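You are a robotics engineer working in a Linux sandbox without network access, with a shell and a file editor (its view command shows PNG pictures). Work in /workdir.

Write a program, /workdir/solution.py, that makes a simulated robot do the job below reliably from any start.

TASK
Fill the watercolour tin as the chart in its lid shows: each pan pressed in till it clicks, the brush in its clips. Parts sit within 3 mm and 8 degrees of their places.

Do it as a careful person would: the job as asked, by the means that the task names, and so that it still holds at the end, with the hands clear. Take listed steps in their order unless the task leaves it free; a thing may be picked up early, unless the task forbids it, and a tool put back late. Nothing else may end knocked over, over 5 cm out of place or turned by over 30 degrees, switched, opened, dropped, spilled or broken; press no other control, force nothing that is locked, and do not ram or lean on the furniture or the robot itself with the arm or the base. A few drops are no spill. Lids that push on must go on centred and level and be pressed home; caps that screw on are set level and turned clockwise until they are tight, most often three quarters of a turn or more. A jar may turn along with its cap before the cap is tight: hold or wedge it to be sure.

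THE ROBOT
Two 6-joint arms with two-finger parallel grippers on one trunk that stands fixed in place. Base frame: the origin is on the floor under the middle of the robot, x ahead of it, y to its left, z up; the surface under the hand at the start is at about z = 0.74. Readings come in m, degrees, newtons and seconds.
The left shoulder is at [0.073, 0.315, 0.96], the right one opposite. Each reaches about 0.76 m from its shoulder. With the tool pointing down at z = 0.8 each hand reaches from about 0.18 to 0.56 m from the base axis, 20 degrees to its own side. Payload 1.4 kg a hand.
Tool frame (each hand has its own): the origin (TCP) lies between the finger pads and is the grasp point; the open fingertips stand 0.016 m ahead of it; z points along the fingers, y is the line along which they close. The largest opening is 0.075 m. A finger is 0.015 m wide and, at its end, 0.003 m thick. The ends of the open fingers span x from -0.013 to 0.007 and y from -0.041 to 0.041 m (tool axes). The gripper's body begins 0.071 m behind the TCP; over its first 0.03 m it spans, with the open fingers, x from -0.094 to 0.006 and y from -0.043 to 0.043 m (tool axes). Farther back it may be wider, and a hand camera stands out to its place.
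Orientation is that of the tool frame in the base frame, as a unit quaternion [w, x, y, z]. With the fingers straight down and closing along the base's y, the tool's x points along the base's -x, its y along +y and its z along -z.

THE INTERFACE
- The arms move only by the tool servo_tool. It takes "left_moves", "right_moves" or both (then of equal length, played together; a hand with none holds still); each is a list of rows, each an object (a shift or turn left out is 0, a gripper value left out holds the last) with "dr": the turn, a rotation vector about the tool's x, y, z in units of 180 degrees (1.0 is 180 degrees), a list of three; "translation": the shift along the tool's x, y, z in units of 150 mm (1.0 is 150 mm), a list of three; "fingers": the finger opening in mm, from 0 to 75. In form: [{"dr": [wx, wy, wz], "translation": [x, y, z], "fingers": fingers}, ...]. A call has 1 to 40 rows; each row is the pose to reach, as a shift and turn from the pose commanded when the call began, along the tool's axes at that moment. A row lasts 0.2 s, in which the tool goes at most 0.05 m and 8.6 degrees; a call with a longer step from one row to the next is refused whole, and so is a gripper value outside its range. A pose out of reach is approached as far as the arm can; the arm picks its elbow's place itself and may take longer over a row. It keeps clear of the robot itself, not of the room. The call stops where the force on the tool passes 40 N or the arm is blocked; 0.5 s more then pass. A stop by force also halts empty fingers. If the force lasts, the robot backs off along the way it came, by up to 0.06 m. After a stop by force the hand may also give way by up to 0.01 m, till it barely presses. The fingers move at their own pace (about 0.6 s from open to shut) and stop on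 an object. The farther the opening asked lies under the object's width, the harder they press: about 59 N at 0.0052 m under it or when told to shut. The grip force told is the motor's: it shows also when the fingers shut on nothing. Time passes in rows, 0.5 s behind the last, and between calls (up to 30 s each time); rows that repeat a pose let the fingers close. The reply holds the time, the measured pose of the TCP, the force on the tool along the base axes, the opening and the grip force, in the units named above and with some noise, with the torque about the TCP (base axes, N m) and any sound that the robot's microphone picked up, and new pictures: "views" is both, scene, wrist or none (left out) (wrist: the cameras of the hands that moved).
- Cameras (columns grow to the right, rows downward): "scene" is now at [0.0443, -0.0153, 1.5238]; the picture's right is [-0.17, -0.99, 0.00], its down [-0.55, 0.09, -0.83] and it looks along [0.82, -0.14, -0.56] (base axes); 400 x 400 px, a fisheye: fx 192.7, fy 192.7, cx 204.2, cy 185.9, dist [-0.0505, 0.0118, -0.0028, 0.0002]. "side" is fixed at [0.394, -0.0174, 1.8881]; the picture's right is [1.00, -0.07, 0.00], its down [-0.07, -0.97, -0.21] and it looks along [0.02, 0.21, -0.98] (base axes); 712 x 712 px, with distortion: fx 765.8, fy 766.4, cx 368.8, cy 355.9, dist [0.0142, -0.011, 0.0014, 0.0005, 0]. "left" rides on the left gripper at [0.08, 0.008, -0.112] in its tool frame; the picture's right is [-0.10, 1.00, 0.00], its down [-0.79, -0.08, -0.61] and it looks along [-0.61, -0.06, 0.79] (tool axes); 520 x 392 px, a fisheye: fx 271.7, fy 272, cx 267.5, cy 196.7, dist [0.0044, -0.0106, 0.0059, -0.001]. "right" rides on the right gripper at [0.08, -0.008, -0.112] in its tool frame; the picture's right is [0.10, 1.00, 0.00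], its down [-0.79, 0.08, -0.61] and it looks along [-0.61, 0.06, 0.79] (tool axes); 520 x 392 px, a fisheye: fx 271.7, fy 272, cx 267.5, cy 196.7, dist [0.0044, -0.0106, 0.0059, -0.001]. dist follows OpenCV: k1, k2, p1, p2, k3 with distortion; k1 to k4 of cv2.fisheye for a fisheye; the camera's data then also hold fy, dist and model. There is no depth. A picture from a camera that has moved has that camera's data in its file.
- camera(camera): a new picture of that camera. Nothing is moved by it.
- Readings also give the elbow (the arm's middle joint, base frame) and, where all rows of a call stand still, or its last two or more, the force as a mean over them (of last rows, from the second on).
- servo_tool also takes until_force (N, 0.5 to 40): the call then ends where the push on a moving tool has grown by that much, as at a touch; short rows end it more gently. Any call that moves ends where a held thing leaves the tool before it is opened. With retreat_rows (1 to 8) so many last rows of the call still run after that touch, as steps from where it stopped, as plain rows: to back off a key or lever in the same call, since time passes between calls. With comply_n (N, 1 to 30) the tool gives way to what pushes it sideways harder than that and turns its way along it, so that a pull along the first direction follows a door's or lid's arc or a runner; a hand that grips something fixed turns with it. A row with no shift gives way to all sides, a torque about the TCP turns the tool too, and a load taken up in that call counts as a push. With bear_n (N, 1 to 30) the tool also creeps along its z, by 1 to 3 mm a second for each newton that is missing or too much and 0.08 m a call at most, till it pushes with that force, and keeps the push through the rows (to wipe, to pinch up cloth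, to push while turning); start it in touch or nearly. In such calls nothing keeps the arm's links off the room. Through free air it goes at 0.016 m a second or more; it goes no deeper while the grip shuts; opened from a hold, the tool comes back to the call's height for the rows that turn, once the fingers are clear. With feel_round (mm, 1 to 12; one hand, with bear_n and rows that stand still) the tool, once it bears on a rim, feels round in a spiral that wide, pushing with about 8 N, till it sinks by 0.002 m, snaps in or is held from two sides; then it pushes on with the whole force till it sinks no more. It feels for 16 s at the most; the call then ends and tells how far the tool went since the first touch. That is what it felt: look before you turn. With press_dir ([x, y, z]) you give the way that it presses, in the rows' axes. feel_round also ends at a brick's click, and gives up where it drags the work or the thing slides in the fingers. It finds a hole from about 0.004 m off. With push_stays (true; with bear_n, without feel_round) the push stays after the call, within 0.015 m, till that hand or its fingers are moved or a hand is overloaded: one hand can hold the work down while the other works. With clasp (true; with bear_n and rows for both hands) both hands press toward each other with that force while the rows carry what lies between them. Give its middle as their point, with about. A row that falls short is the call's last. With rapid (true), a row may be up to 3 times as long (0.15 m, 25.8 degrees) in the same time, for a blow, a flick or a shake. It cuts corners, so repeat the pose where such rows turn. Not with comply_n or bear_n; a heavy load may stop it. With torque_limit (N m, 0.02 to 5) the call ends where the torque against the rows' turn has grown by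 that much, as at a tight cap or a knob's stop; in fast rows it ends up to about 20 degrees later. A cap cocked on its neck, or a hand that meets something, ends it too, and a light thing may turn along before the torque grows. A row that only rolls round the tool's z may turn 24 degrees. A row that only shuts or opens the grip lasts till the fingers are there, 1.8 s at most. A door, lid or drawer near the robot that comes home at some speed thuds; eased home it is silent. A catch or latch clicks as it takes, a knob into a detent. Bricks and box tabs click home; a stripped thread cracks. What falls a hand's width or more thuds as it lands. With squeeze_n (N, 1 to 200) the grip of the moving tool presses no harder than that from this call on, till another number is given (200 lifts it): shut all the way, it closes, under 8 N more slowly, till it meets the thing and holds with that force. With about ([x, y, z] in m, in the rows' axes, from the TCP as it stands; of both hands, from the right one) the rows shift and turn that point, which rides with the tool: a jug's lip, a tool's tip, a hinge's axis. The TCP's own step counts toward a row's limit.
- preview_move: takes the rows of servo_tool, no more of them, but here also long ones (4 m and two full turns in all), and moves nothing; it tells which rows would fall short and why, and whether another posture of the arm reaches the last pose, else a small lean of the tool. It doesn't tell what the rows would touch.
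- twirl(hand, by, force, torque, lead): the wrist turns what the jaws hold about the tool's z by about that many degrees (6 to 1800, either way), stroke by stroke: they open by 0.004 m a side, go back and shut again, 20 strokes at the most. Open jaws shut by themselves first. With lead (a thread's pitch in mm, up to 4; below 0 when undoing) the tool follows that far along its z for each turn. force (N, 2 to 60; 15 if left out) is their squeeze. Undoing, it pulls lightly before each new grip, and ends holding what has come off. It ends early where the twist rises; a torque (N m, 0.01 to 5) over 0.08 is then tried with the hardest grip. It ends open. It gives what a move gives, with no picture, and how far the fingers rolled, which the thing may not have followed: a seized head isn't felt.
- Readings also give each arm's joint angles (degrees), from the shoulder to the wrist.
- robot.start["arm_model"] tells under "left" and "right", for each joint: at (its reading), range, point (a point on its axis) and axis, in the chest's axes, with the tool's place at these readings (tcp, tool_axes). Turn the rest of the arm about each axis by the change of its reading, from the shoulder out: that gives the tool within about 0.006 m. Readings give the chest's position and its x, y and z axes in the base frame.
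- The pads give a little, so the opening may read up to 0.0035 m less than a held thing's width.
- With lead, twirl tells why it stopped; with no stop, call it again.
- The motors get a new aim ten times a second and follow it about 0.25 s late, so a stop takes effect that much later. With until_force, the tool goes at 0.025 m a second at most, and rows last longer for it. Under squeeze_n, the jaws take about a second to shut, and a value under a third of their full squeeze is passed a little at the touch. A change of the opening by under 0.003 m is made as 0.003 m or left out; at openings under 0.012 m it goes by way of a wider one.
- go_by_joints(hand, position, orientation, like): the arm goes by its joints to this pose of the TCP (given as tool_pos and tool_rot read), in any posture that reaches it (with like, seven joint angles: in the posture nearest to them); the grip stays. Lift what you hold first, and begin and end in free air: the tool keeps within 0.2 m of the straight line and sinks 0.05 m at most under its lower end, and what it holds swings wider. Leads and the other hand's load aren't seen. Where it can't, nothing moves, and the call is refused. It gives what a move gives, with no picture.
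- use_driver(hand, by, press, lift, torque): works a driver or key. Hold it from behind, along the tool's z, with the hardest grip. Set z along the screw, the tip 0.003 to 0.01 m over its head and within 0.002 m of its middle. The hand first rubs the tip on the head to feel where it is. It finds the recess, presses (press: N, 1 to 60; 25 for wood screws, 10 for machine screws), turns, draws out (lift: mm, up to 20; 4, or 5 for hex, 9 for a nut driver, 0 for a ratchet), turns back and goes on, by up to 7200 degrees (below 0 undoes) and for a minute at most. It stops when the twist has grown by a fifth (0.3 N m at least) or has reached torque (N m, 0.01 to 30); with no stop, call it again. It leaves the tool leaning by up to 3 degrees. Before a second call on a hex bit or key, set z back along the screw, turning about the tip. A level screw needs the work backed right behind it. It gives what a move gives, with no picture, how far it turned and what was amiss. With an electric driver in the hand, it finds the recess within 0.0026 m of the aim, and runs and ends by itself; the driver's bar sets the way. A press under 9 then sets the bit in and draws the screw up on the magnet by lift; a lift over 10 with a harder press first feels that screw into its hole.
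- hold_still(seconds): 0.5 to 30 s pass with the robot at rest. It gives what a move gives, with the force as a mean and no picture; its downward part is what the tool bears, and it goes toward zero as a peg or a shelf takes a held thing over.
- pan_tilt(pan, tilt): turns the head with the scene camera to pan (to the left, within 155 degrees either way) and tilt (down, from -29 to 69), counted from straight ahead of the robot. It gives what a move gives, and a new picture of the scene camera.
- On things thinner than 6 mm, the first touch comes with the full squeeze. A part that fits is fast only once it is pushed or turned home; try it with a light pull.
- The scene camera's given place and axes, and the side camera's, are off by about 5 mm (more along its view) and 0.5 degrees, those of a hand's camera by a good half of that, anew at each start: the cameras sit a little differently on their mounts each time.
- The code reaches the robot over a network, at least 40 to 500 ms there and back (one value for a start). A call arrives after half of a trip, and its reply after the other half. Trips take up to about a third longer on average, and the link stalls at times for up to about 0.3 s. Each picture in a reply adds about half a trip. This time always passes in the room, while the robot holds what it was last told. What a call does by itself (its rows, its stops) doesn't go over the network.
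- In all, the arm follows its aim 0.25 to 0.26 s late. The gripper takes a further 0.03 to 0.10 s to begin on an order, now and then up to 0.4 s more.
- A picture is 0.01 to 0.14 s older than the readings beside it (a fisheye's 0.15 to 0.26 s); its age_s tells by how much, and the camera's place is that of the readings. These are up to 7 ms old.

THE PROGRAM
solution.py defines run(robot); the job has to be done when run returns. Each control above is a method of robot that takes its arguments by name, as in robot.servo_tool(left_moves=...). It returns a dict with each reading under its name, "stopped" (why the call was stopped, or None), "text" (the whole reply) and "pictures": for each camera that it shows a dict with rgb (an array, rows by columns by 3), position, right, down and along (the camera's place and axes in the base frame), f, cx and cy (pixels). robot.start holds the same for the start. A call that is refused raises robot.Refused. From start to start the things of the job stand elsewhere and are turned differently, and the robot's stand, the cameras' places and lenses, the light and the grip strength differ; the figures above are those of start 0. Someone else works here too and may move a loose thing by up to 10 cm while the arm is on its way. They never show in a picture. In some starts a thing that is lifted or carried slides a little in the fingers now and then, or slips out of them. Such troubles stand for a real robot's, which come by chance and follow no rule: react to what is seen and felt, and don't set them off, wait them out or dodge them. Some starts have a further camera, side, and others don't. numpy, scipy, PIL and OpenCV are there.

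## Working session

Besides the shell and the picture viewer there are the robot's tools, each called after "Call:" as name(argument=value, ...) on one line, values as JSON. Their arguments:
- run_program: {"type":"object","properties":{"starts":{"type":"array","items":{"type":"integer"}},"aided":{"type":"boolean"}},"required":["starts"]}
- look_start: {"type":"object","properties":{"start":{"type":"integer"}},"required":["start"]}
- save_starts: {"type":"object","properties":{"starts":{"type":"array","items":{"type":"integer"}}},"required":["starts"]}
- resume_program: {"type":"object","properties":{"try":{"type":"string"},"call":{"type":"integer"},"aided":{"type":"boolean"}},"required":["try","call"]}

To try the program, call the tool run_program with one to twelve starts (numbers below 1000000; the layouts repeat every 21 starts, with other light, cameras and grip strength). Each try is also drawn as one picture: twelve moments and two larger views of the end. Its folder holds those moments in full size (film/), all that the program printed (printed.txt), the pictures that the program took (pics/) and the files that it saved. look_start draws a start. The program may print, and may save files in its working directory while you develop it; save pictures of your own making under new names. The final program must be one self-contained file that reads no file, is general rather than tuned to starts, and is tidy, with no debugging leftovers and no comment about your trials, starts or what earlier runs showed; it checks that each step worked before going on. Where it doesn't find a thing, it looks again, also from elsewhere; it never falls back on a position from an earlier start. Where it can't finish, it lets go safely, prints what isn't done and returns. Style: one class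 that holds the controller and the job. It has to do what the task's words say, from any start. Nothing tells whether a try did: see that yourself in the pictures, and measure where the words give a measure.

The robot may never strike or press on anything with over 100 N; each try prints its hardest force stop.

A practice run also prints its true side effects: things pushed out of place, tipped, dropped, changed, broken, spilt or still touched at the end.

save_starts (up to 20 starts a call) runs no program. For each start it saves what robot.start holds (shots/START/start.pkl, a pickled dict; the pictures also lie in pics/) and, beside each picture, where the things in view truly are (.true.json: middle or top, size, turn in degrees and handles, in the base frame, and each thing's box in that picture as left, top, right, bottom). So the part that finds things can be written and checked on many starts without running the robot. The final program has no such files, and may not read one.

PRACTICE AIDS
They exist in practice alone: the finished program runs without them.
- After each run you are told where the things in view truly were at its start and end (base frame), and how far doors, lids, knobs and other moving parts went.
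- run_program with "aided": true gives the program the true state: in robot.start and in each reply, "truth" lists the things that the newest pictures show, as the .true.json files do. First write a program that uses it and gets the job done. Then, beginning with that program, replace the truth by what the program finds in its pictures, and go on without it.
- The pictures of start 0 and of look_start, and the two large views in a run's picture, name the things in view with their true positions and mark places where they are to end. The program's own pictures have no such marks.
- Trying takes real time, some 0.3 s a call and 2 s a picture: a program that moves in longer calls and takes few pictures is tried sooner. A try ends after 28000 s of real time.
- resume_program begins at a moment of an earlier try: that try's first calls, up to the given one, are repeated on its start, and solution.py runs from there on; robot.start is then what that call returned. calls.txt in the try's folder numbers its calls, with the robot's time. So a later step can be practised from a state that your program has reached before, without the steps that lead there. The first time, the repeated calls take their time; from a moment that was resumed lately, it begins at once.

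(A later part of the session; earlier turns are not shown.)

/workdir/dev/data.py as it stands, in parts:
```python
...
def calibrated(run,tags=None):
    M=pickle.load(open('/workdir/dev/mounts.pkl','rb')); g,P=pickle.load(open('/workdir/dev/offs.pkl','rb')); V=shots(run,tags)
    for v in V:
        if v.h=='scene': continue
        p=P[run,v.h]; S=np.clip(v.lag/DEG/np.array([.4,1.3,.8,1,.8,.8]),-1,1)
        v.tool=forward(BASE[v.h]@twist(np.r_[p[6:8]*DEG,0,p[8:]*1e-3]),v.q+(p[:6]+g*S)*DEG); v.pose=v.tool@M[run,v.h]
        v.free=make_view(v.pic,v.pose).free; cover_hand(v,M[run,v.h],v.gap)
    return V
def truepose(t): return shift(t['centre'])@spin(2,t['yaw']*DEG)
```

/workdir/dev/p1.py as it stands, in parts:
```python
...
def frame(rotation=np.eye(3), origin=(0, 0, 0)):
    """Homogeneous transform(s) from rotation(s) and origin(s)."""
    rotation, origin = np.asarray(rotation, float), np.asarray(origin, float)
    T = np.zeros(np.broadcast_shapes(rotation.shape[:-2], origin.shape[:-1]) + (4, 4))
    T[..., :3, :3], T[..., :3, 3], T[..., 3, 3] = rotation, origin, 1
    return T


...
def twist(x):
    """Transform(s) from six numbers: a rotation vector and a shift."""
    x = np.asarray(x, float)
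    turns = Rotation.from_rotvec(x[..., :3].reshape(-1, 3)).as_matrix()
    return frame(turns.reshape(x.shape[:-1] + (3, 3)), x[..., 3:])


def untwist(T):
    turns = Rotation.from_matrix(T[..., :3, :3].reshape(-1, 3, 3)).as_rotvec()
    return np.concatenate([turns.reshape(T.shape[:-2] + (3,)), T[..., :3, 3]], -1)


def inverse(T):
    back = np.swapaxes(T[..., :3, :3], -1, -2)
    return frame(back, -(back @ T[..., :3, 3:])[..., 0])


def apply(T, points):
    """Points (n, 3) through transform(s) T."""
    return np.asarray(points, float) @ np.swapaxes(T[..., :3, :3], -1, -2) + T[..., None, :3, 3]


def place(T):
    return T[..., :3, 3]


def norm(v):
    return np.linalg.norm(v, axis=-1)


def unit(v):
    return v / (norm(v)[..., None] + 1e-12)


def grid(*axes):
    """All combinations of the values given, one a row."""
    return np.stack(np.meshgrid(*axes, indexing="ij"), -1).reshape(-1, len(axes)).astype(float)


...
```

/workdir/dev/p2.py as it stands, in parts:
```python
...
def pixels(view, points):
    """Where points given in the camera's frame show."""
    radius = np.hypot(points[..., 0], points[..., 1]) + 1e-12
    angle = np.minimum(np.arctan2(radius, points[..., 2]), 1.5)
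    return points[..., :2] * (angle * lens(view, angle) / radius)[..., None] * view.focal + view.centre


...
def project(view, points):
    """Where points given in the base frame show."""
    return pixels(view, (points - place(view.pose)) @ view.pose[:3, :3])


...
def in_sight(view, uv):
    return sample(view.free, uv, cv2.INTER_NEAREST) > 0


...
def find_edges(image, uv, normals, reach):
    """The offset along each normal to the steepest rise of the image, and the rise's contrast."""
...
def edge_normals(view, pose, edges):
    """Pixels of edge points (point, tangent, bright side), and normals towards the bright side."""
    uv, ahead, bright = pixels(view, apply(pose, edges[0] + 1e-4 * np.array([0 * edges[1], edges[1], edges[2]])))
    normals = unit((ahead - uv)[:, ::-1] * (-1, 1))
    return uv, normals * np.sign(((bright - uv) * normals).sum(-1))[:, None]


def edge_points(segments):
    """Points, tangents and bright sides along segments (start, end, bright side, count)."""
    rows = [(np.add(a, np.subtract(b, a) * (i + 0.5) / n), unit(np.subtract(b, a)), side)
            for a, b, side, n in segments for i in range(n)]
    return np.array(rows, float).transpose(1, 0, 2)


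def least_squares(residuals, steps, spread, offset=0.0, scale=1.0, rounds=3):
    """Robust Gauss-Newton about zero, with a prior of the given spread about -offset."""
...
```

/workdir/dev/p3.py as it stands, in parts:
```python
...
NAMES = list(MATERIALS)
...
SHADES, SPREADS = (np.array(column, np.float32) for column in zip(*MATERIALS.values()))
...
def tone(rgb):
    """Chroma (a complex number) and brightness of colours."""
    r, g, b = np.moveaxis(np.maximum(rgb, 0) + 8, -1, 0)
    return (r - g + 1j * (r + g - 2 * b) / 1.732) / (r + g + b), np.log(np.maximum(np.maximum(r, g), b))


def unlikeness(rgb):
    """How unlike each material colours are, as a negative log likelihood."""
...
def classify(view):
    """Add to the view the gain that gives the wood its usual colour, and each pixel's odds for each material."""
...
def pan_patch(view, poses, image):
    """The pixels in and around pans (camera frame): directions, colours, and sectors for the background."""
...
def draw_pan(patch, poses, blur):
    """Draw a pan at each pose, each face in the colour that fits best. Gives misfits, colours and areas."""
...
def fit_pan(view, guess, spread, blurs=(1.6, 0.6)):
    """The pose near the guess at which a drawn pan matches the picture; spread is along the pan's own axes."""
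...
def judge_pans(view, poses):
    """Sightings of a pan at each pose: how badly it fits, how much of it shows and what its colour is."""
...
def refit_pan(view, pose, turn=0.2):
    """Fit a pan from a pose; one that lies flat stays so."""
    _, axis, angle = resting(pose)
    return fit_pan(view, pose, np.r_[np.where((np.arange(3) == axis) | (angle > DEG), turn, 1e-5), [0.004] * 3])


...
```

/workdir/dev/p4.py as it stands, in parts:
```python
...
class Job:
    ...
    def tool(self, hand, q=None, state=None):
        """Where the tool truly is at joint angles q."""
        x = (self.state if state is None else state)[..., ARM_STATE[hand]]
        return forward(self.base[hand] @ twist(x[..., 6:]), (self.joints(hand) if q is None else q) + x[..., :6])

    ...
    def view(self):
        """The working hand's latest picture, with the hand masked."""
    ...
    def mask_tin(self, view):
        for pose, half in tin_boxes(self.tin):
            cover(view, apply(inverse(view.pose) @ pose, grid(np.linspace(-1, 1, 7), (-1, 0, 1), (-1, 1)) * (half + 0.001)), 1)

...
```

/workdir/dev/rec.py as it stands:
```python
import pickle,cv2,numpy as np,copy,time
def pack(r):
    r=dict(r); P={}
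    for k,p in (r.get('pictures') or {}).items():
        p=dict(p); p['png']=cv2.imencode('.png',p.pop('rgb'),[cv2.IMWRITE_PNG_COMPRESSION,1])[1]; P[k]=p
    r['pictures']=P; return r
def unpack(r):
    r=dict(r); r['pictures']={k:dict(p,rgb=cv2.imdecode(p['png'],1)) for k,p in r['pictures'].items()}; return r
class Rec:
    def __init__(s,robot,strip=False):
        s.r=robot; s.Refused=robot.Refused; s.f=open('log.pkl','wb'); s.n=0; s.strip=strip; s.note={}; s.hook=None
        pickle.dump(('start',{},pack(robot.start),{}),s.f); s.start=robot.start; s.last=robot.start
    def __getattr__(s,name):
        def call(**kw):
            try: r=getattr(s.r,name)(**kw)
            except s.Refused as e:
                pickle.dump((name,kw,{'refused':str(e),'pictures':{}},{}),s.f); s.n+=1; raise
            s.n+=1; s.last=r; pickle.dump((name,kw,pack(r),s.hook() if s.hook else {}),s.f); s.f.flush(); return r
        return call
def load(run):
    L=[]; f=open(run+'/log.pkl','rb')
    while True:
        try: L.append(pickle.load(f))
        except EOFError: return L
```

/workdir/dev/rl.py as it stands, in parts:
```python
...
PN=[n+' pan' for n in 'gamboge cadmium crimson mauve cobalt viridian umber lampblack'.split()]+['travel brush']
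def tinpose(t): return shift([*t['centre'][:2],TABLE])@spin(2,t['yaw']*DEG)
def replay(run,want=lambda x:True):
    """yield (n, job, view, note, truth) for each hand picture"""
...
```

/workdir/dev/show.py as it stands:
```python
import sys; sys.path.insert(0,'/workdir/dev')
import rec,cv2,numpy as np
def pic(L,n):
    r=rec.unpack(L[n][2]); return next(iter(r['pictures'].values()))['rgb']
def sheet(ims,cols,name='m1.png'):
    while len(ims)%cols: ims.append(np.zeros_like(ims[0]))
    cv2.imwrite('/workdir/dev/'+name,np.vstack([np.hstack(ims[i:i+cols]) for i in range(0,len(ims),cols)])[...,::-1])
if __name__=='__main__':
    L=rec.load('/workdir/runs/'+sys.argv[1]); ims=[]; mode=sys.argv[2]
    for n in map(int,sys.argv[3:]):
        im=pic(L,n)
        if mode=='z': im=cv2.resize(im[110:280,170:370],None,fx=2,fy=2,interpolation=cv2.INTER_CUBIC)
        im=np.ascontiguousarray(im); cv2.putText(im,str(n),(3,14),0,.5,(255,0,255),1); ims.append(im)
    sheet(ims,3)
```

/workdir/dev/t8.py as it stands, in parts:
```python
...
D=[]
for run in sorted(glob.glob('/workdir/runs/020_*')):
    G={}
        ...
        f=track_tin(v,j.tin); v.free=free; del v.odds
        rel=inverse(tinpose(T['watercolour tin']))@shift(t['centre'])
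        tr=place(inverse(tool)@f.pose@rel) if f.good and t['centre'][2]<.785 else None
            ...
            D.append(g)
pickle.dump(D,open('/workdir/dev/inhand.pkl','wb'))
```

View /workdir/dev/m1.png

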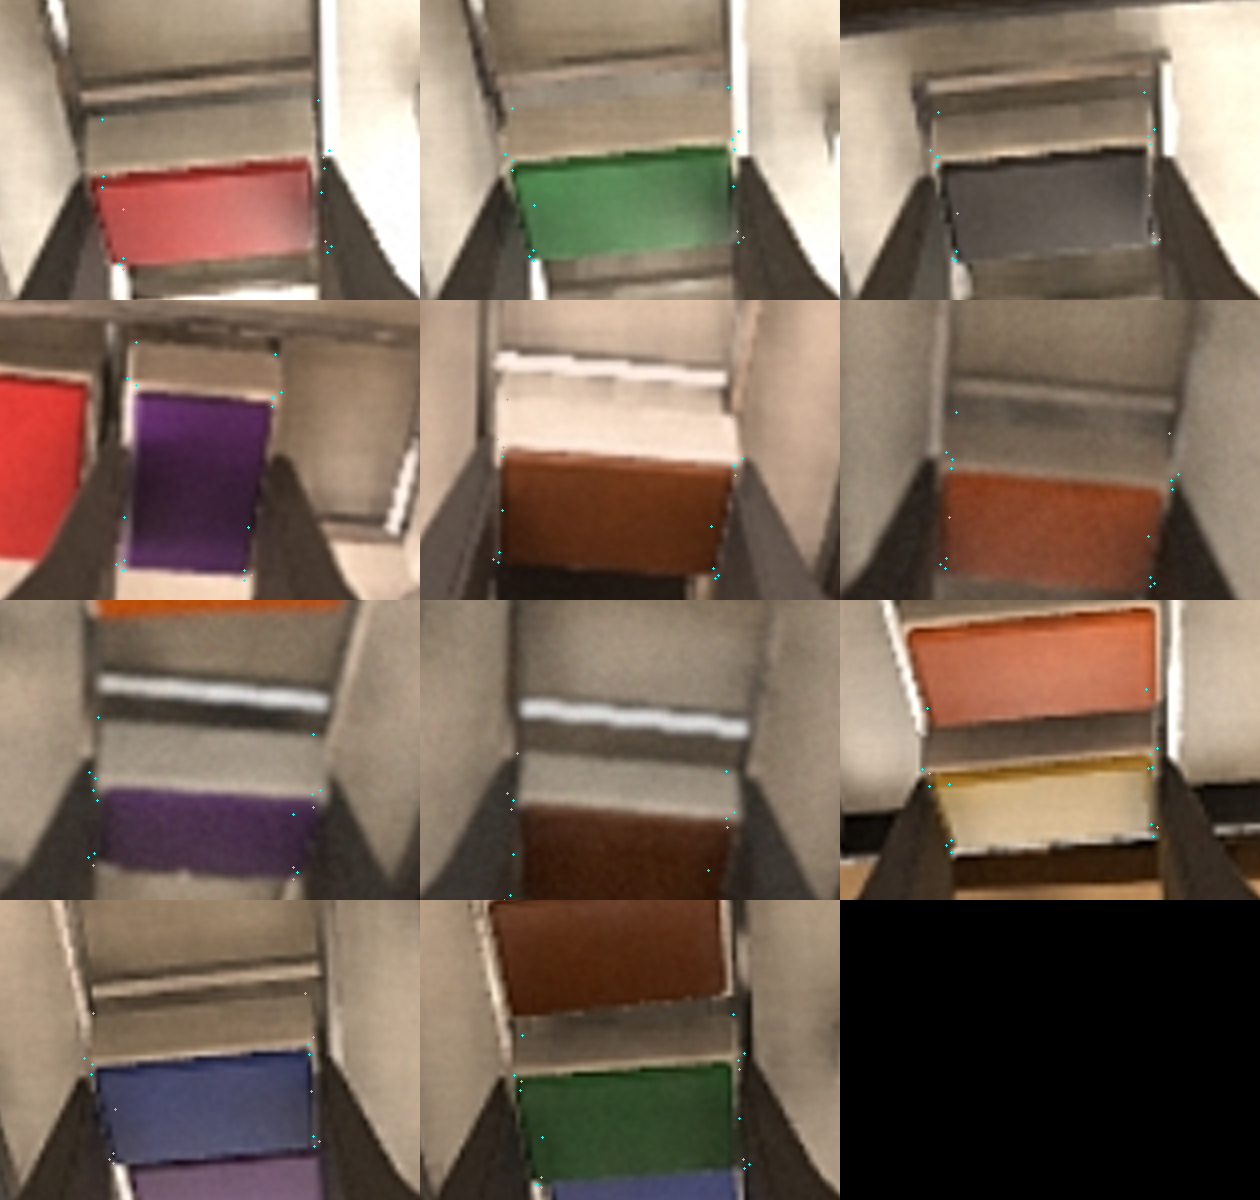

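```bash
cd /workdir/dev; cat > t10.py <<'E'
from rl import *
D=pickle.load(open('inhand.pkl','rb')); rng=np.random.default_rng(0)
def track_paint(view, guess, paint, spread):
    rgb = cv2.GaussianBlur(view.rgb * view.gain / SHADES[WHITE], (0, 0), 0.6)
    pale = rgb.min(2)
    other = pale if paint == BLACK else 1 - rgb @ unit(SHADES[paint] / SHADES[WHITE] - np.mean(SHADES[paint] / SHADES[WHITE]))
    start = pose = inverse(view.pose) @ guess
    half = PAN_PAINT[-1, :2]
    for reach in (6, 3, 2, 1.5):
        eye, found = place(inverse(pose)), []
        for axis, s in grid((0, 1), (-1, 1)).astype(int):
            out, along = s * np.eye(3)[axis], np.eye(3)[1 - axis] * half[1 - axis] * 0.85
            near = eye @ out > half[axis]
            middle = out * half[axis] + (0.004 if near else 0.006) * UP
            edges = edge_points([(middle - along, middle + along, out, 10)])
            uv, normals = edge_normals(view, pose, edges)
            offset, contrast = find_edges(pale if near and eye @ out > 0.04 else other, uv, normals, reach)
            found.append((edges[0], uv + offset[:, None] * normals, normals, contrast > 0.04))
        points, uv, normals, clear = map(np.concatenate, zip(*found))
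        clear &= in_sight(view, uv - 2.5 * normals)
        def residuals(x):
            return ((pixels(view, apply(pose @ twist(x), points)) - uv) * normals).sum(-1) * clear * 0.45
        x, _ = least_squares(residuals, [1e-4] * 3 + [1e-5] * 3, spread, untwist(inverse(start) @ pose), reach / 6)
        good = clear & (np.abs(residuals(x)) < 0.4)
        pose = pose @ twist(x)
    return view.pose @ pose, good.reshape(4,-1).sum(1)
for name,noise,sp in (('tight',.001,.0012),('wide',.003,.004)):
  print(name); A=[]
  for g in D:
    E=[];F=[];C=[]
    for s in g:
        true=s.true*(1,0,1); R=s.held[:3,:3]; ax=np.abs(R[1]).argmax()
        R=Rotation.align_vectors([[0,np.sign(R[1,ax]),0]],[R[:,ax]])[0].as_matrix()@R
        guess=s.tool@frame(R,true+rng.normal(0,noise,3)*(1,0,1))
        m=np.arange(3)==ax; spread=np.r_[np.where(m,sp*25,.004),np.where(m,.0004,sp)]
        E.append((place(inverse(s.tool)@fit_pan(s.v,guess,spread))-true)*1e3)
        P,c=track_paint(s.v,guess,s.slot,spread); F.append((place(inverse(s.tool)@P)-true)*1e3); C.append(c)
    print(g[0].run,PN[g[0].slot][:6],'region',np.mean(E,0),np.std(E,0),'edge',np.mean(F,0),np.std(F,0),np.mean(C,0)); A+=[np.c_[E,F]]
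  print(np.sqrt((np.vstack(A)**2).mean(0)))
E
python t10.py
```

```text
tight
29 crimso region [ 1.3  0.4 -1.4] [ 0.5  0.5  0.4] edge [ 0.2  0.   0.2] [ 0.4  0.   0.6] [ 10.   8.   0.   0.]
29 viridi region [ 1.6  0.2 -2.1] [ 1.   0.4  1.4] edge [-0.4  0.   0.2] [ 0.3  0.   0.5] [  8.1  10.    0.    0. ]
29 lampbl region [ 2.1  0.7 -1.5] [ 1.6  0.5  1. ] edge [-1.2 -0.7  1.2] [ 0.5  0.1  0.8] [  8.5  10.    3.5   0.2]
29 mauve  region [ 0.4 -0.  -0.2] [ 0.9  0.1  1.5] edge [-0.7 -0.3  1.3] [ 0.4  0.1  0.7] [  6.6   0.   10.    7.2]
29 umber  region [ 1.9 -0.6 -2.7] [ 0.6  0.3  0.9] edge [-0.4 -0.   1. ] [ 0.5  0.   0.8] [ 10.    8.2   0.    0. ]
30 cadmiu region [-1.1  0.1  0.4] [ 0.9  0.3  1.3] edge [-1.5  0.2  0.5] [ 0.2  0.1  0.3] [ 10.    7.4   1.2   0. ]
30 mauve  region [-0.  -0.1 -0.8] [ 1.   0.2  1.6] edge [-0.8  0.2  0.3] [ 0.2  0.3  0.5] [ 9.5  4.2  1.5  0.2]
30 umber  region [ 0.9  0.  -1.1] [ 0.5  0.   0.8] edge [-1.   0.3  1.6] [ 0.4  0.   0.9] [  7.5  10.    0.5   4. ]
30 gambog region [-0.3 -0.2  0.4] [ 2.6  0.9  3.7] edge [-0.  -0.  -0.3] [ 0.6  0.   1.1] [ 10.    2.9   0.    0. ]
30 cobalt region [ 1.6  0.1 -3.1] [ 1.   0.1  1.5] edge [-0.4  0.1 -0.1] [ 0.4  0.3  0.8] [ 10.    8.8   0.6   0.2]
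30 viridi region [ 0.6  0.3 -0.2] [ 0.9  0.3  1.3] edge [ 0.7  0.  -0.8] [ 0.1  0.   0.2] [  6.  10.   0.   0.]
[ 1.9  0.6  2.5  0.9  0.3  1.1]
wide
29 crimso region [ 3.9  0.7 -3.8] [ 2.   0.6  1.8] edge [-0.1  0.   0.7] [ 0.9  0.   1.3] [ 10.    7.7   0.    0. ]
29 viridi region [ 8.   0.5 -9.4] [ 6.   0.9  8.7] edge [ 1.1  0.  -0.7] [ 3.8  0.   2.9] [ 7.   9.4  0.   0. ]
29 lampbl region [  4.8   0.4 -11.7] [  8.8   0.7  11.6] edge [-3.2 -0.4  3.4] [ 4.4  0.5  1.7] [ 7.   8.5  3.4  2. ]
29 mauve  region [-2.4  0.2  7.2] [  5.6   0.6  14.2] edge [ 1.7 -0.4 -0.5] [ 3.7  0.2  2.6] [ 6.2  0.8  9.9  7. ]
29 umber  region [-9.6  0.3 12. ] [ 10.4   0.7  13. ] edge [ 0.  -0.  -0.8] [ 1.3  0.   3.6] [ 9.5  7.   0.   0. ]
30 cadmiu region [ 3.  -0.1 -5.1] [  6.8   0.5  14.8] edge [-0.5  0.2  0.8] [ 7.2  0.2  0.6] [ 6.2  3.8  0.8  0.2]
30 mauve  region [ 4.7  0.  -6.1] [  8.8   0.3  10.1] edge [-1.5  0.2  2.1] [ 0.4  0.3  1.1] [ 10.    6.    1.5   0.2]
30 umber  region [ 6.6 -0.  -8.9] [ 7.2  0.8  9.4] edge [-2.8  0.3  4.2] [ 0.4  0.   0.6] [  7.5  10.    1.8   4.8]
30 gambog region [ 0.5 -0.1 -0.1] [ 7.   0.9  9.4] edge [ 0.7  0.  -0.7] [ 2.4  0.   3.2] [ 8.8  2.8  0.   0. ]
30 cobalt region [-1.2  0.3  0. ] [  8.4   0.6  10.1] edge [-0.6  0.1  0.3] [ 1.5  0.2  2.4] [ 10.    8.6   0.9   0.2]
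30 viridi region [ 0.4  0.3 -0.3] [ 0.2  0.2  0.3] edge [ 0.   0.   0.2] [ 0.8  0.   1.1] [  6.  10.   0.   0.]
[  9.1   0.7  13.4   3.6   0.3   3. ]
```

```bash
cd /workdir/dev; cat > t11.py <<'E'
from rl import *
import data
ALL=PN[:8]+['rose pan','turquoise pan']; out=[]
def collect(v,T,run,n):
    for k,name in enumerate(ALL):
        t=T.get(name)
        if not t or t['tilt']>5 or t['centre'][2]>.757 or norm(np.subtract(t['centre'],place(v.pose)))>.34: continue
        if 'watercolour tin' in T and (np.abs(apply(inverse(tinpose(T['watercolour tin'])),[t['centre']])[0,:2])<(.103,.046)).all(): continue
        if not in_sight(v,project(v,np.array([t['centre']])))[0]: continue
        P=refit_pan(v,data.truepose(t)); s=judge_pans(v,P[None])[0]
        if s.shown<.6 or s.wood<.6 or s.misfit>.3 or norm(place(P)-t['centre'])>.012: continue
        seen=inverse(v.pose)@P[None]; patch=pan_patch(v,seen,cv2.GaussianBlur(v.rgb,(0,0),.6)); _,c,a=draw_pan(patch,seen,.95/v.focal[0])
        out.append((k,run,n,norm(place(seen[0])),c[0],a[0],s.misfit,(place(P)-t['centre'])*1e3))
for run in sorted(glob.glob('/workdir/runs/020_*')):
    for n,j,v,x,T in replay(run,lambda x:x['held'] is None):
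        if n<200: j.mask_tin(v); collect(v,T,run[-2:],n)
for run in data.RUNS:
    for v in data.calibrated(run):
        if v.h!='scene': classify(v); collect(v,v.T,'b'+run[-2:],v.i)
pickle.dump(out,open('cols.pkl','wb')); print(len(out))
E
time python t11.py; cat > t12.py <<'E'
from rl import *
np.set_printoptions(precision=2)
O=pickle.load(open('cols.pkl','rb'))
def light(c,a,q):
    u=unlikeness(c[8:]); w=(u[:,WOOD]<u.min(1)+1.5)&(a[8:]>3)
    return np.quantile(c[8:][w].sum(1),q)/SHADES[WOOD].sum()
for k in range(10):
  for near in (0,1):
    S=[o for o in O if o[0]==k and (o[3]<.2)==near and o[5][7]>60]
    if not S: continue
    P=np.array([o[5][6:8]@o[4][6:8]/o[5][6:8].sum() for o in S]); line='%-9s %d n%3d'%(NAMES[k],near,len(S))
    for q in (None,.5,.8):
        Q=P/np.array([[1 if q is None else light(o[4],o[5],q)] for o in S]); u=unlikeness(Q)[:,:WHITE]; m=np.delete(u,k,1).min(1)-u[:,k]
        lv=tone(Q)[1]-tone(SHADES[k])[1]; line+=' | lv %5.2f %.2f marg %5.1f %5.1f'%(lv.mean(),lv.std(),m.min(),np.median(m))
    ch=(tone(Q)[0]-tone(SHADES[k])[0])*abs(tone(SHADES[k])[0])/tone(SHADES[k])[0]
    print(line,'sat %.3f %.3f hue %.3f %.3f'%(ch.real.mean(),ch.real.std(),ch.imag.mean(),ch.imag.std()),'mf %.2f'%np.quantile([o[6] for o in S],.9))
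E
python t12.py
```

```text
Traceback (most recent call last):
  File "/workdir/dev/t11.py", line 18, in <module>
    for v in data.calibrated(run):
             ~~~~~~~~~~~~~~~^^^^^
  File "/workdir/dev/data.py", line 38, in calibrated
    p=P[run,v.h]; S=np.clip(v.lag/DEG/np.array([.4,1.3,.8,1,.8,.8]),-1,1)
                            ~~~~~^~~~
TypeError: unsupported operand type(s) for /: 'NoneType' and 'float'

real	0m35.817s
user	0m34.271s
sys	0m2.728s
Traceback (most recent call last):
  File "/workdir/dev/t12.py", line 3, in <module>
    O=pickle.load(open('cols.pkl','rb'))
                  ~~~~^^^^^^^^^^^^^^^^^
FileNotFoundError: [Errno 2] No such file or directory: 'cols.pkl'
```

```bash
cd /workdir/dev; sed -i "s/p=P\[run,v.h\]; S=np.clip(v.lag\/DEG/p=P[run,v.h]; S=np.clip((v.lag if v.lag is not None else 0)\/DEG/" data.py; time python t11.py; python t12.py
```

```text
892
yellow    0 n 53 | lv -0.07 0.06 marg   4.2   8.5 | lv  0.13 0.15 marg   4.3   8.6 | lv  0.02 0.14 marg   3.8   8.8 sat -0.048 0.072 hue 0.011 0.028 mf 0.08
yellow    1 n 40 | lv -0.18 0.22 marg  -0.8   8.7 | lv -0.01 0.25 marg  -0.8   9.1 | lv -0.12 0.23 marg  -1.3   8.8 sat -0.076 0.120 hue 0.004 0.025 mf 0.22
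orange    0 n 40 | lv -0.07 0.09 marg  -2.1   3.0 | lv  0.13 0.11 marg  -0.8   3.8 | lv  0.02 0.11 marg  -2.3   3.5 sat -0.060 0.057 hue 0.006 0.014 mf 0.08
orange    1 n 40 | lv -0.11 0.11 marg  -3.0   3.3 | lv  0.16 0.11 marg   0.1   3.9 | lv  0.05 0.10 marg  -0.7   3.8 sat -0.054 0.077 hue 0.009 0.014 mf 0.07
red       0 n 35 | lv -0.05 0.05 marg   4.6  10.8 | lv  0.14 0.11 marg   4.5  10.6 | lv  0.03 0.09 marg   4.6  10.7 sat -0.014 0.072 hue 0.000 0.007 mf 0.18
red       1 n 26 | lv -0.15 0.12 marg   8.8  11.9 | lv  0.16 0.20 marg   8.9  11.4 | lv  0.04 0.19 marg   8.8  11.7 sat 0.048 0.054 hue -0.006 0.005 mf 0.18
purple    0 n 37 | lv  0.00 0.13 marg   1.9   7.9 | lv  0.11 0.11 marg   1.9   7.9 | lv -0.01 0.10 marg   2.0   7.8 sat -0.039 0.047 hue 0.007 0.011 mf 0.10
purple    1 n 39 | lv -0.07 0.16 marg   1.7   9.0 | lv  0.09 0.12 marg   2.3   9.2 | lv -0.05 0.14 marg   1.7   9.1 sat -0.018 0.047 hue 0.006 0.012 mf 0.11
blue      0 n 58 | lv -0.04 0.15 marg  -0.4   8.9 | lv  0.33 0.14 marg  -0.2   9.1 | lv  0.21 0.13 marg  -0.4   9.4 sat -0.058 0.063 hue 0.008 0.006 mf 0.10
blue      1 n 21 | lv  0.10 0.19 marg   1.8   8.8 | lv  0.43 0.17 marg   1.6   8.1 | lv  0.28 0.16 marg   1.8   8.6 sat -0.067 0.086 hue 0.005 0.004 mf 0.09
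green     0 n 40 | lv -0.08 0.22 marg   4.5   9.9 | lv  0.22 0.07 marg   3.7   9.9 | lv  0.12 0.08 marg   4.3  10.0 sat -0.040 0.047 hue -0.023 0.014 mf 0.13
green     1 n 27 | lv -0.10 0.13 marg   6.2  11.2 | lv  0.24 0.13 marg   5.7  10.8 | lv  0.10 0.11 marg   6.0  11.2 sat -0.012 0.051 hue -0.011 0.017 mf 0.15
brown     0 n 66 | lv  0.03 0.13 marg  -1.3   5.4 | lv  0.14 0.08 marg  -2.1   4.4 | lv  0.02 0.10 marg  -1.3   5.4 sat -0.065 0.075 hue 0.001 0.006 mf 0.11
brown     1 n 35 | lv -0.13 0.17 marg   1.6   6.0 | lv  0.10 0.14 marg   1.9   4.4 | lv  0.01 0.15 marg   3.3   5.4 sat 0.001 0.034 hue 0.005 0.003 mf 0.11
black     0 n 51 | lv  0.19 0.18 marg   2.0   6.1 | lv  0.39 0.18 marg   1.5   4.8 | lv  0.29 0.17 marg   2.2   5.4 sat 0.001 0.015 hue -0.005 0.003 mf 0.12
black     1 n 38 | lv  0.32 0.17 marg   3.3   4.6 | lv  0.54 0.17 marg   0.5   3.2 | lv  0.41 0.17 marg   2.5   4.5 sat -0.008 0.011 hue -0.006 0.003 mf 0.16
pink      0 n 89 | lv -0.04 0.08 marg  -1.3   6.7 | lv  0.08 0.10 marg  -1.2   6.8 | lv -0.03 0.09 marg  -1.7   6.8 sat -0.020 0.037 hue -0.002 0.008 mf 0.06
pink      1 n 57 | lv -0.10 0.09 marg   4.5   6.1 | lv  0.15 0.08 marg   4.8   6.5 | lv  0.01 0.09 marg   5.0   6.4 sat 0.007 0.027 hue 0.001 0.009 mf 0.16
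turquoise 0 n 73 | lv  0.05 0.18 marg   2.2   8.0 | lv  0.30 0.09 marg   2.5   8.0 | lv  0.17 0.10 marg   2.0   8.2 sat -0.036 0.050 hue -0.006 0.012 mf 0.08
turquoise 1 n 27 | lv  0.14 0.15 marg   5.1   9.8 | lv  0.38 0.12 marg   5.1   9.3 | lv  0.17 0.10 marg   5.1   9.8 sat 0.001 0.048 hue 0.005 0.011 mf 0.13
real	1m13.777s
user	1m9.749s
sys	0m6.832s
```

```bash
cd /workdir/dev; cat > t13.py <<'E'
from rl import *
np.set_printoptions(precision=2)
O=pickle.load(open('cols.pkl','rb'))
def light(c,a,q):
    u=unlikeness(c[8:]); w=(u[:,WOOD]<u.min(1)+1.5)&(a[8:]>3)
    return np.quantile(c[8:][w].sum(1),q)/SHADES[WOOD].sum()
for g in (1,2.2):
 print(g)
 for k in range(10):
    S=[o for o in O if o[0]==k and o[5][7]>60]
    P=np.array([o[5][6:8]@o[4][6:8]/o[5][6:8].sum() for o in S]); line='%-9s n%3d'%(NAMES[k],len(S))
    for q in (None,.8):
        Q=(np.maximum(P,0)/np.array([[1 if q is None else light(o[4],o[5],q)] for o in S])/SHADES[WHITE])**g
        ch=Q[:,0]-Q[:,1]+1j*(Q[:,0]+Q[:,1]-2*Q[:,2])/1.732; h=np.angle(ch/ch.mean())/DEG+np.angle(ch.mean())/DEG
        line+=' | col %s'%np.quantile(np.abs(ch),[0,.05,.5,.95,1])
    print(line,'hue',np.quantile(h,[0,.05,.5,.95,1]).round().astype(int),'min',np.quantile(Q.min(1),[0,.5,1]))
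for o in O:
    if o[5][7]>60:
        P=o[5][6:8]@o[4][6:8]/o[5][6:8].sum(); l=light(o[4],o[5],.8); u=unlikeness(P/l)[:WHITE]
        if u.argmin()!=o[0]: print(NAMES[o[0]],NAMES[u.argmin()],o[1:3],'%.2f'%o[3],P.round(),'%.2f %.1f'%(l,u[o[0]]-u.min()))
E
python t13.py
```

```text
1
yellow    n 93 | col [ 0.14  0.35  0.93  1.26  1.37] | col [ 0.12  0.35  0.98  1.53  1.72] hue [  77   78   82  143  230] min [ 0.18  0.48  1.18]
orange    n 80 | col [ 0.5   0.52  0.9   1.11  1.23] | col [ 0.51  0.61  0.99  1.32  1.41] hue [ 48  49  54  60  61] min [ 0.27  0.51  0.75]
red       n 61 | col [ 0.58  0.67  0.85  0.97  1.03] | col [ 0.62  0.73  0.95  1.27  1.42] hue [ 25  28  30  31  31] min [ 0.24  0.39  0.69]
purple    n 76 | col [ 0.2   0.3   0.53  0.66  0.71] | col [ 0.2   0.32  0.53  0.64  0.74] hue [-86 -78 -67 -62 -61] min [ 0.35  0.45  0.91]
blue      n 79 | col [ 0.34  0.55  0.7   1.    1.06] | col [ 0.35  0.63  0.93  1.24  1.45] hue [-104 -101 -100  -98  -98] min [ 0.31  0.54  1.13]
green     n 67 | col [ 0.17  0.22  0.43  0.53  0.58] | col [ 0.33  0.38  0.51  0.64  0.7 ] hue [ 158  159  165  168  181] min [ 0.28  0.42  0.66]
brown     n101 | col [ 0.06  0.1   0.36  0.45  0.5 ] | col [ 0.06  0.08  0.38  0.49  0.55] hue [-75 -21  50  52  53] min [ 0.23  0.46  1.1 ]
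black     n 89 | col [ 0.    0.01  0.02  0.06  0.06] | col [ 0.    0.01  0.02  0.06  0.09] hue [-112 -104  -43   50   66] min [ 0.29  0.48  0.69]
pink      n146 | col [ 0.24  0.31  0.46  0.55  0.58] | col [ 0.22  0.3   0.48  0.62  0.68] hue [-97 -39  -8   1   3] min [ 0.8   0.95  1.37]
turquoise n100 | col [ 0.35  0.43  0.73  1.03  1.16] | col [ 0.34  0.61  0.84  1.03  1.22] hue [-151 -150 -144 -141 -134] min [ 0.29  0.44  0.82]
2.2
yellow    n 93 | col [ 0.4   0.53  1.87  2.37  2.71] | col [ 0.31  0.5   1.95  3.73  3.89] hue [  69   70   77  145  231] min [ 0.02  0.2   1.43]
orange    n 80 | col [ 0.93  0.97  1.75  2.38  2.74] | col [ 1.05  1.33  2.26  3.3   3.88] hue [ 42  43  44  51  52] min [ 0.06  0.23  0.53]
red       n 61 | col [ 0.58  0.85  1.3   1.59  1.72] | col [ 0.84  1.02  1.69  2.7   3.34] hue [ 27  29  30  30  31] min [ 0.04  0.13  0.44]
purple    n 76 | col [ 0.22  0.43  0.86  1.23  1.42] | col [ 0.22  0.47  0.86  1.15  1.37] hue [-87 -80 -73 -69 -68] min [ 0.1   0.18  0.82]
blue      n 79 | col [ 0.59  0.74  1.2   2.08  2.41] | col [ 0.84  1.29  2.03  3.61  4.48] hue [-101  -98  -95  -95  -94] min [ 0.08  0.26  1.3 ]
green     n 67 | col [ 0.11  0.12  0.48  0.63  0.92] | col [ 0.37  0.48  0.72  0.93  1.01] hue [ 155  156  159  163  177] min [ 0.06  0.15  0.4 ]
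brown     n101 | col [ 0.14  0.19  0.45  0.6   0.65] | col [ 0.09  0.14  0.49  0.78  0.87] hue [-76 -21  45  46  51] min [ 0.04  0.18  1.23]
black     n 89 | col [ 0.    0.    0.02  0.06  0.08] | col [ 0.    0.01  0.02  0.08  0.11] hue [-112 -103  -43   50   64] min [ 0.07  0.2   0.44]
pink      n146 | col [ 0.58  0.78  1.1   1.55  1.79] | col [ 0.64  0.74  1.23  2.01  2.12] hue [-96 -40  -4   5   8] min [ 0.62  0.9   2.  ]
turquoise n100 | col [ 0.25  0.45  1.18  1.94  2.3 ] | col [ 0.42  0.84  1.43  2.06  2.3 ] hue [-151 -150 -141 -137 -130] min [ 0.07  0.17  0.65]
orange brown ('29', 10) 0.31 [ 248.  170.  113.] 1.12 1.4
orange brown ('29', 12) 0.30 [ 252.  166.  102.] 1.13 0.6
blue purple ('29', 26) 0.31 [ 162.  160.  179.] 0.97 0.4
yellow green ('29', 79) 0.20 [ 228.  231.  202.] 1.13 1.0
yellow green ('29', 80) 0.19 [ 248.  251.  221.] 1.14 0.7
yellow green ('29', 81) 0.19 [ 246.  248.  222.] 1.15 0.9
yellow green ('29', 82) 0.19 [ 232.  235.  216.] 1.14 1.3
yellow green ('29', 83) 0.19 [ 232.  236.  213.] 1.14 1.2
orange brown ('29', 101) 0.15 [ 200.  130.   85.] 0.83 0.5
orange brown ('29', 102) 0.15 [ 205.  131.   89.] 0.80 0.1
orange brown ('29', 191) 0.14 [ 203.  131.   92.] 0.83 0.7
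orange brown ('29', 192) 0.15 [ 203.  131.   91.] 0.82 0.7
orange brown ('29', 193) 0.15 [ 204.  131.   92.] 0.82 0.6
brown pink ('b27', 60) 0.29 [ 196.  171.  169.] 1.03 1.2
orange brown ('b28', 19) 0.31 [ 221.  145.  103.] 1.02 2.3
brown pink ('b28', 30) 0.27 [ 206.  185.  181.] 0.99 1.3
pink purple ('b28', 30) 0.31 [ 231.  213.  219.] 1.09 0.2
orange brown ('b28', 41) 0.25 [ 239.  141.   83.] 1.07 0.1
pink purple ('b28', 52) 0.31 [ 252.  229.  257.] 1.12 1.7
brown black ('b36', 23) 0.25 [ 196.  164.  146.] 1.36 0.1
brown black ('b36', 33) 0.29 [ 197.  171.  159.] 1.31 0.7
brown black ('b36', 55) 0.28 [ 219.  195.  183.] 1.33 0.7
brown black ('b36', 65) 0.28 [ 208.  180.  167.] 1.29 0.3
```

```bash
cd /workdir/dev; cat > t14.py <<'E'
from rl import *
np.set_printoptions(precision=1)
O=[o for o in pickle.load(open('cols.pkl','rb')) if o[5][7]>60]
def light(c,a,q):
    u=unlikeness(c[8:]); w=(u[:,WOOD]<u.min(1)+1.5)&(a[8:]>3)
    return np.quantile(c[8:][w].sum(1),q)/SHADES[WOOD].sum()
def tint(rgb):
    r,g,b=np.moveaxis((np.maximum(rgb,0)/SHADES[WHITE])**2.2,-1,0)
    return r-g+1j*(r+g-2*b)/1.732,np.minimum(np.minimum(r,g),b)
def cost(rgb,sc,g0,g1,sr,st):
    (chroma,pale),(own,own_pale)=tint(rgb[...,None,:]),tint(sc*SHADES[:WHITE])
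    glare=g0+g1*pale**2; off=(chroma-own)*np.abs(own)/own
    a,b=np.hypot(sr*np.abs(own),glare),np.hypot(st*np.abs(own),glare)
    sq=(off.real/a)**2+(off.imag/b)**2+(np.maximum(.7*own_pale-pale,0)/.12)**2
    c=5*np.log1p(sq/7)+np.log(a*b); return c-c.min(-1,keepdims=True)
P=np.array([o[5][6:8]@o[4][6:8]/o[5][6:8].sum() for o in O]); Lg=np.array([light(o[4],o[5],.8) for o in O])[:,None]; K=np.array([o[0] for o in O])
for e,sc,g0,g1,sr,st in [(0,.93,.04,.3,.25,.06),(0,.9,.04,.3,.27,.06),(.5,.93,.04,.3,.25,.06),(.5,.93,.03,.45,.25,.07),(1,.97,.04,.3,.25,.06),(0,.92,.03,.45,.27,.07)]:
    C=cost(P/Lg**e,sc,g0,g1,sr,st); own=C[np.arange(len(K)),K]; C[np.arange(len(K)),K]=99; m=C.min(1)-own
    print(e,sc,g0,g1,' '.join('%s %.1f/%.1f/%.1f'%(NAMES[k][:3],m[K==k].min(),np.quantile(m[K==k],.1),np.median(m[K==k])) for k in range(10)),(m<0).sum())
E
python t14.py
```

```text
0 0.93 0.04 0.3 yel -3.3/1.2/9.2 ora 0.1/2.4/6.4 red -0.0/3.5/4.3 pur -0.9/2.2/5.5 blu 0.5/4.5/8.2 gre -1.8/6.0/10.2 bro -1.4/1.0/4.8 bla 4.7/5.6/6.4 pin -1.4/0.9/3.2 tur 2.9/4.9/8.4 34
0 0.9 0.04 0.3 yel -3.0/1.6/9.8 ora 0.5/3.1/6.9 red 0.8/3.7/4.4 pur -0.9/2.1/5.4 blu 0.7/5.1/7.7 gre -1.2/6.2/10.1 bro -1.2/1.1/4.4 bla 4.3/5.2/5.9 pin -1.3/1.1/3.2 tur 2.6/4.5/7.7 30
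0.5 0.93 0.04 0.3 yel -4.0/1.7/10.5 ora 0.5/3.3/7.4 red 2.9/3.7/4.4 pur -0.7/2.6/5.9 blu 0.6/5.9/9.2 gre 4.8/8.0/10.5 bro -1.9/1.3/5.0 bla 4.8/5.6/6.3 pin -2.1/0.9/3.1 tur 3.5/5.9/8.2 26
0.5 0.93 0.03 0.45 yel -2.7/1.5/9.6 ora -0.0/2.6/6.7 red 2.8/3.0/3.8 pur -0.4/2.3/5.5 blu 0.2/5.4/8.9 gre 4.6/7.8/10.1 bro -1.2/0.7/5.0 bla 4.5/5.5/6.5 pin -1.2/0.5/2.0 tur 2.5/5.6/8.3 28
1 0.97 0.04 0.3 yel -4.8/1.8/10.2 ora 0.1/2.7/7.7 red 2.1/3.2/4.2 pur 0.1/2.7/5.6 blu 0.4/4.4/8.5 gre 4.8/9.2/10.2 bro -3.5/0.4/5.2 bla 4.8/5.4/6.4 pin -3.5/0.7/2.8 tur 4.1/5.6/8.3 25
0 0.92 0.03 0.45 yel -1.9/1.2/8.5 ora -0.0/2.0/6.0 red 0.7/3.2/3.9 pur -0.5/1.8/5.1 blu 0.2/4.4/7.8 gre -0.3/6.0/9.8 bro -0.8/0.6/4.5 bla 4.1/5.3/6.2 pin -0.7/0.5/2.2 tur 2.4/4.2/8.0 31
```

```bash
cd /workdir/dev; cat >> t14.py <<'E'
import p3
def rep(C,name):
    C=C.copy(); own=C[np.arange(len(K)),K]; C[np.arange(len(K)),K]=99; m=C.min(1)-own
    print(name,' '.join('%s %.1f/%.1f/%.1f'%(NAMES[k][:3],m[K==k].min(),np.quantile(m[K==k],.1),np.median(m[K==k])) for k in range(10)),(m<0).sum())
print()
rep(unlikeness(P)[:,:10],'old')
for o,so,sb in [((255,145,72),(.08,.02,.16),(.055,.014,.17)),((252,150,80),(.08,.02,.16),(.055,.014,.18)),((252,148,76),(.075,.017,.15),(.055,.012,.16))]:
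    p3.SHADES[1]=o; p3.SPREADS[1]=so; p3.SPREADS[6]=sb
    for e in (0,.6): rep(unlikeness(P/Lg**e)[:,:10],'%s %s'%(o,e))
E
python t14.py | tail -7
```

```text
old yel -0.8/4.6/8.6 ora -3.0/-0.9/3.2 red 4.6/9.0/11.5 pur 1.7/4.5/8.3 blu -0.4/5.1/8.8 gre 4.5/7.6/10.5 bro -1.3/1.6/5.7 bla 2.0/3.9/5.6 pin -1.3/5.2/6.6 tur 2.2/5.0/8.5 26
(255, 145, 72) 0 yel -0.8/4.4/8.3 ora -1.5/0.7/4.1 red 4.6/9.3/11.9 pur 1.7/4.5/8.3 blu -0.4/5.1/8.8 gre 4.5/7.6/10.5 bro -1.2/1.1/4.9 bla 1.8/3.9/5.7 pin -1.3/5.2/6.6 tur 2.2/5.0/8.5 21
(255, 145, 72) 0.6 yel -1.1/4.5/8.4 ora -0.4/1.6/4.6 red 4.6/9.2/12.0 pur 1.7/4.5/8.5 blu -0.4/5.2/9.3 gre 4.4/7.7/10.5 bro -1.2/1.7/5.0 bla 2.0/3.4/5.3 pin -1.5/5.5/6.7 tur 2.0/5.0/8.6 11
(252, 150, 80) 0 yel -0.8/4.4/8.0 ora -1.2/0.8/3.9 red 4.6/9.5/12.1 pur 1.7/4.5/8.3 blu -0.4/5.1/8.8 gre 4.5/7.6/10.5 bro -1.2/0.9/4.6 bla 1.9/3.9/5.7 pin -1.3/5.2/6.6 tur 2.2/5.0/8.5 21
(252, 150, 80) 0.6 yel -1.1/4.3/8.2 ora -0.0/1.7/4.4 red 4.6/9.5/12.3 pur 1.7/4.5/8.5 blu -0.4/5.2/9.3 gre 4.4/7.7/10.5 bro -1.2/1.0/4.7 bla 2.0/3.4/5.3 pin -1.5/5.5/6.7 tur 2.0/5.0/8.6 12
(252, 148, 76) 0 yel -0.8/4.6/8.8 ora -1.3/0.8/4.3 red 4.6/10.7/12.4 pur 1.7/4.5/8.3 blu -0.4/5.1/8.8 gre 4.5/7.6/10.5 bro -1.1/1.2/4.9 bla 1.6/3.8/5.7 pin -1.3/5.2/6.6 tur 2.2/5.0/8.5 19
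(252, 148, 76) 0.6 yel -1.1/4.8/9.2 ora -0.1/2.0/4.9 red 4.6/10.6/12.6 pur 1.7/4.5/8.5 blu -0.4/5.2/9.3 gre 4.4/7.7/10.5 bro -1.1/1.4/5.1 bla 1.8/3.3/5.3 pin -1.5/5.5/6.7 tur 2.0/5.0/8.6 11
```

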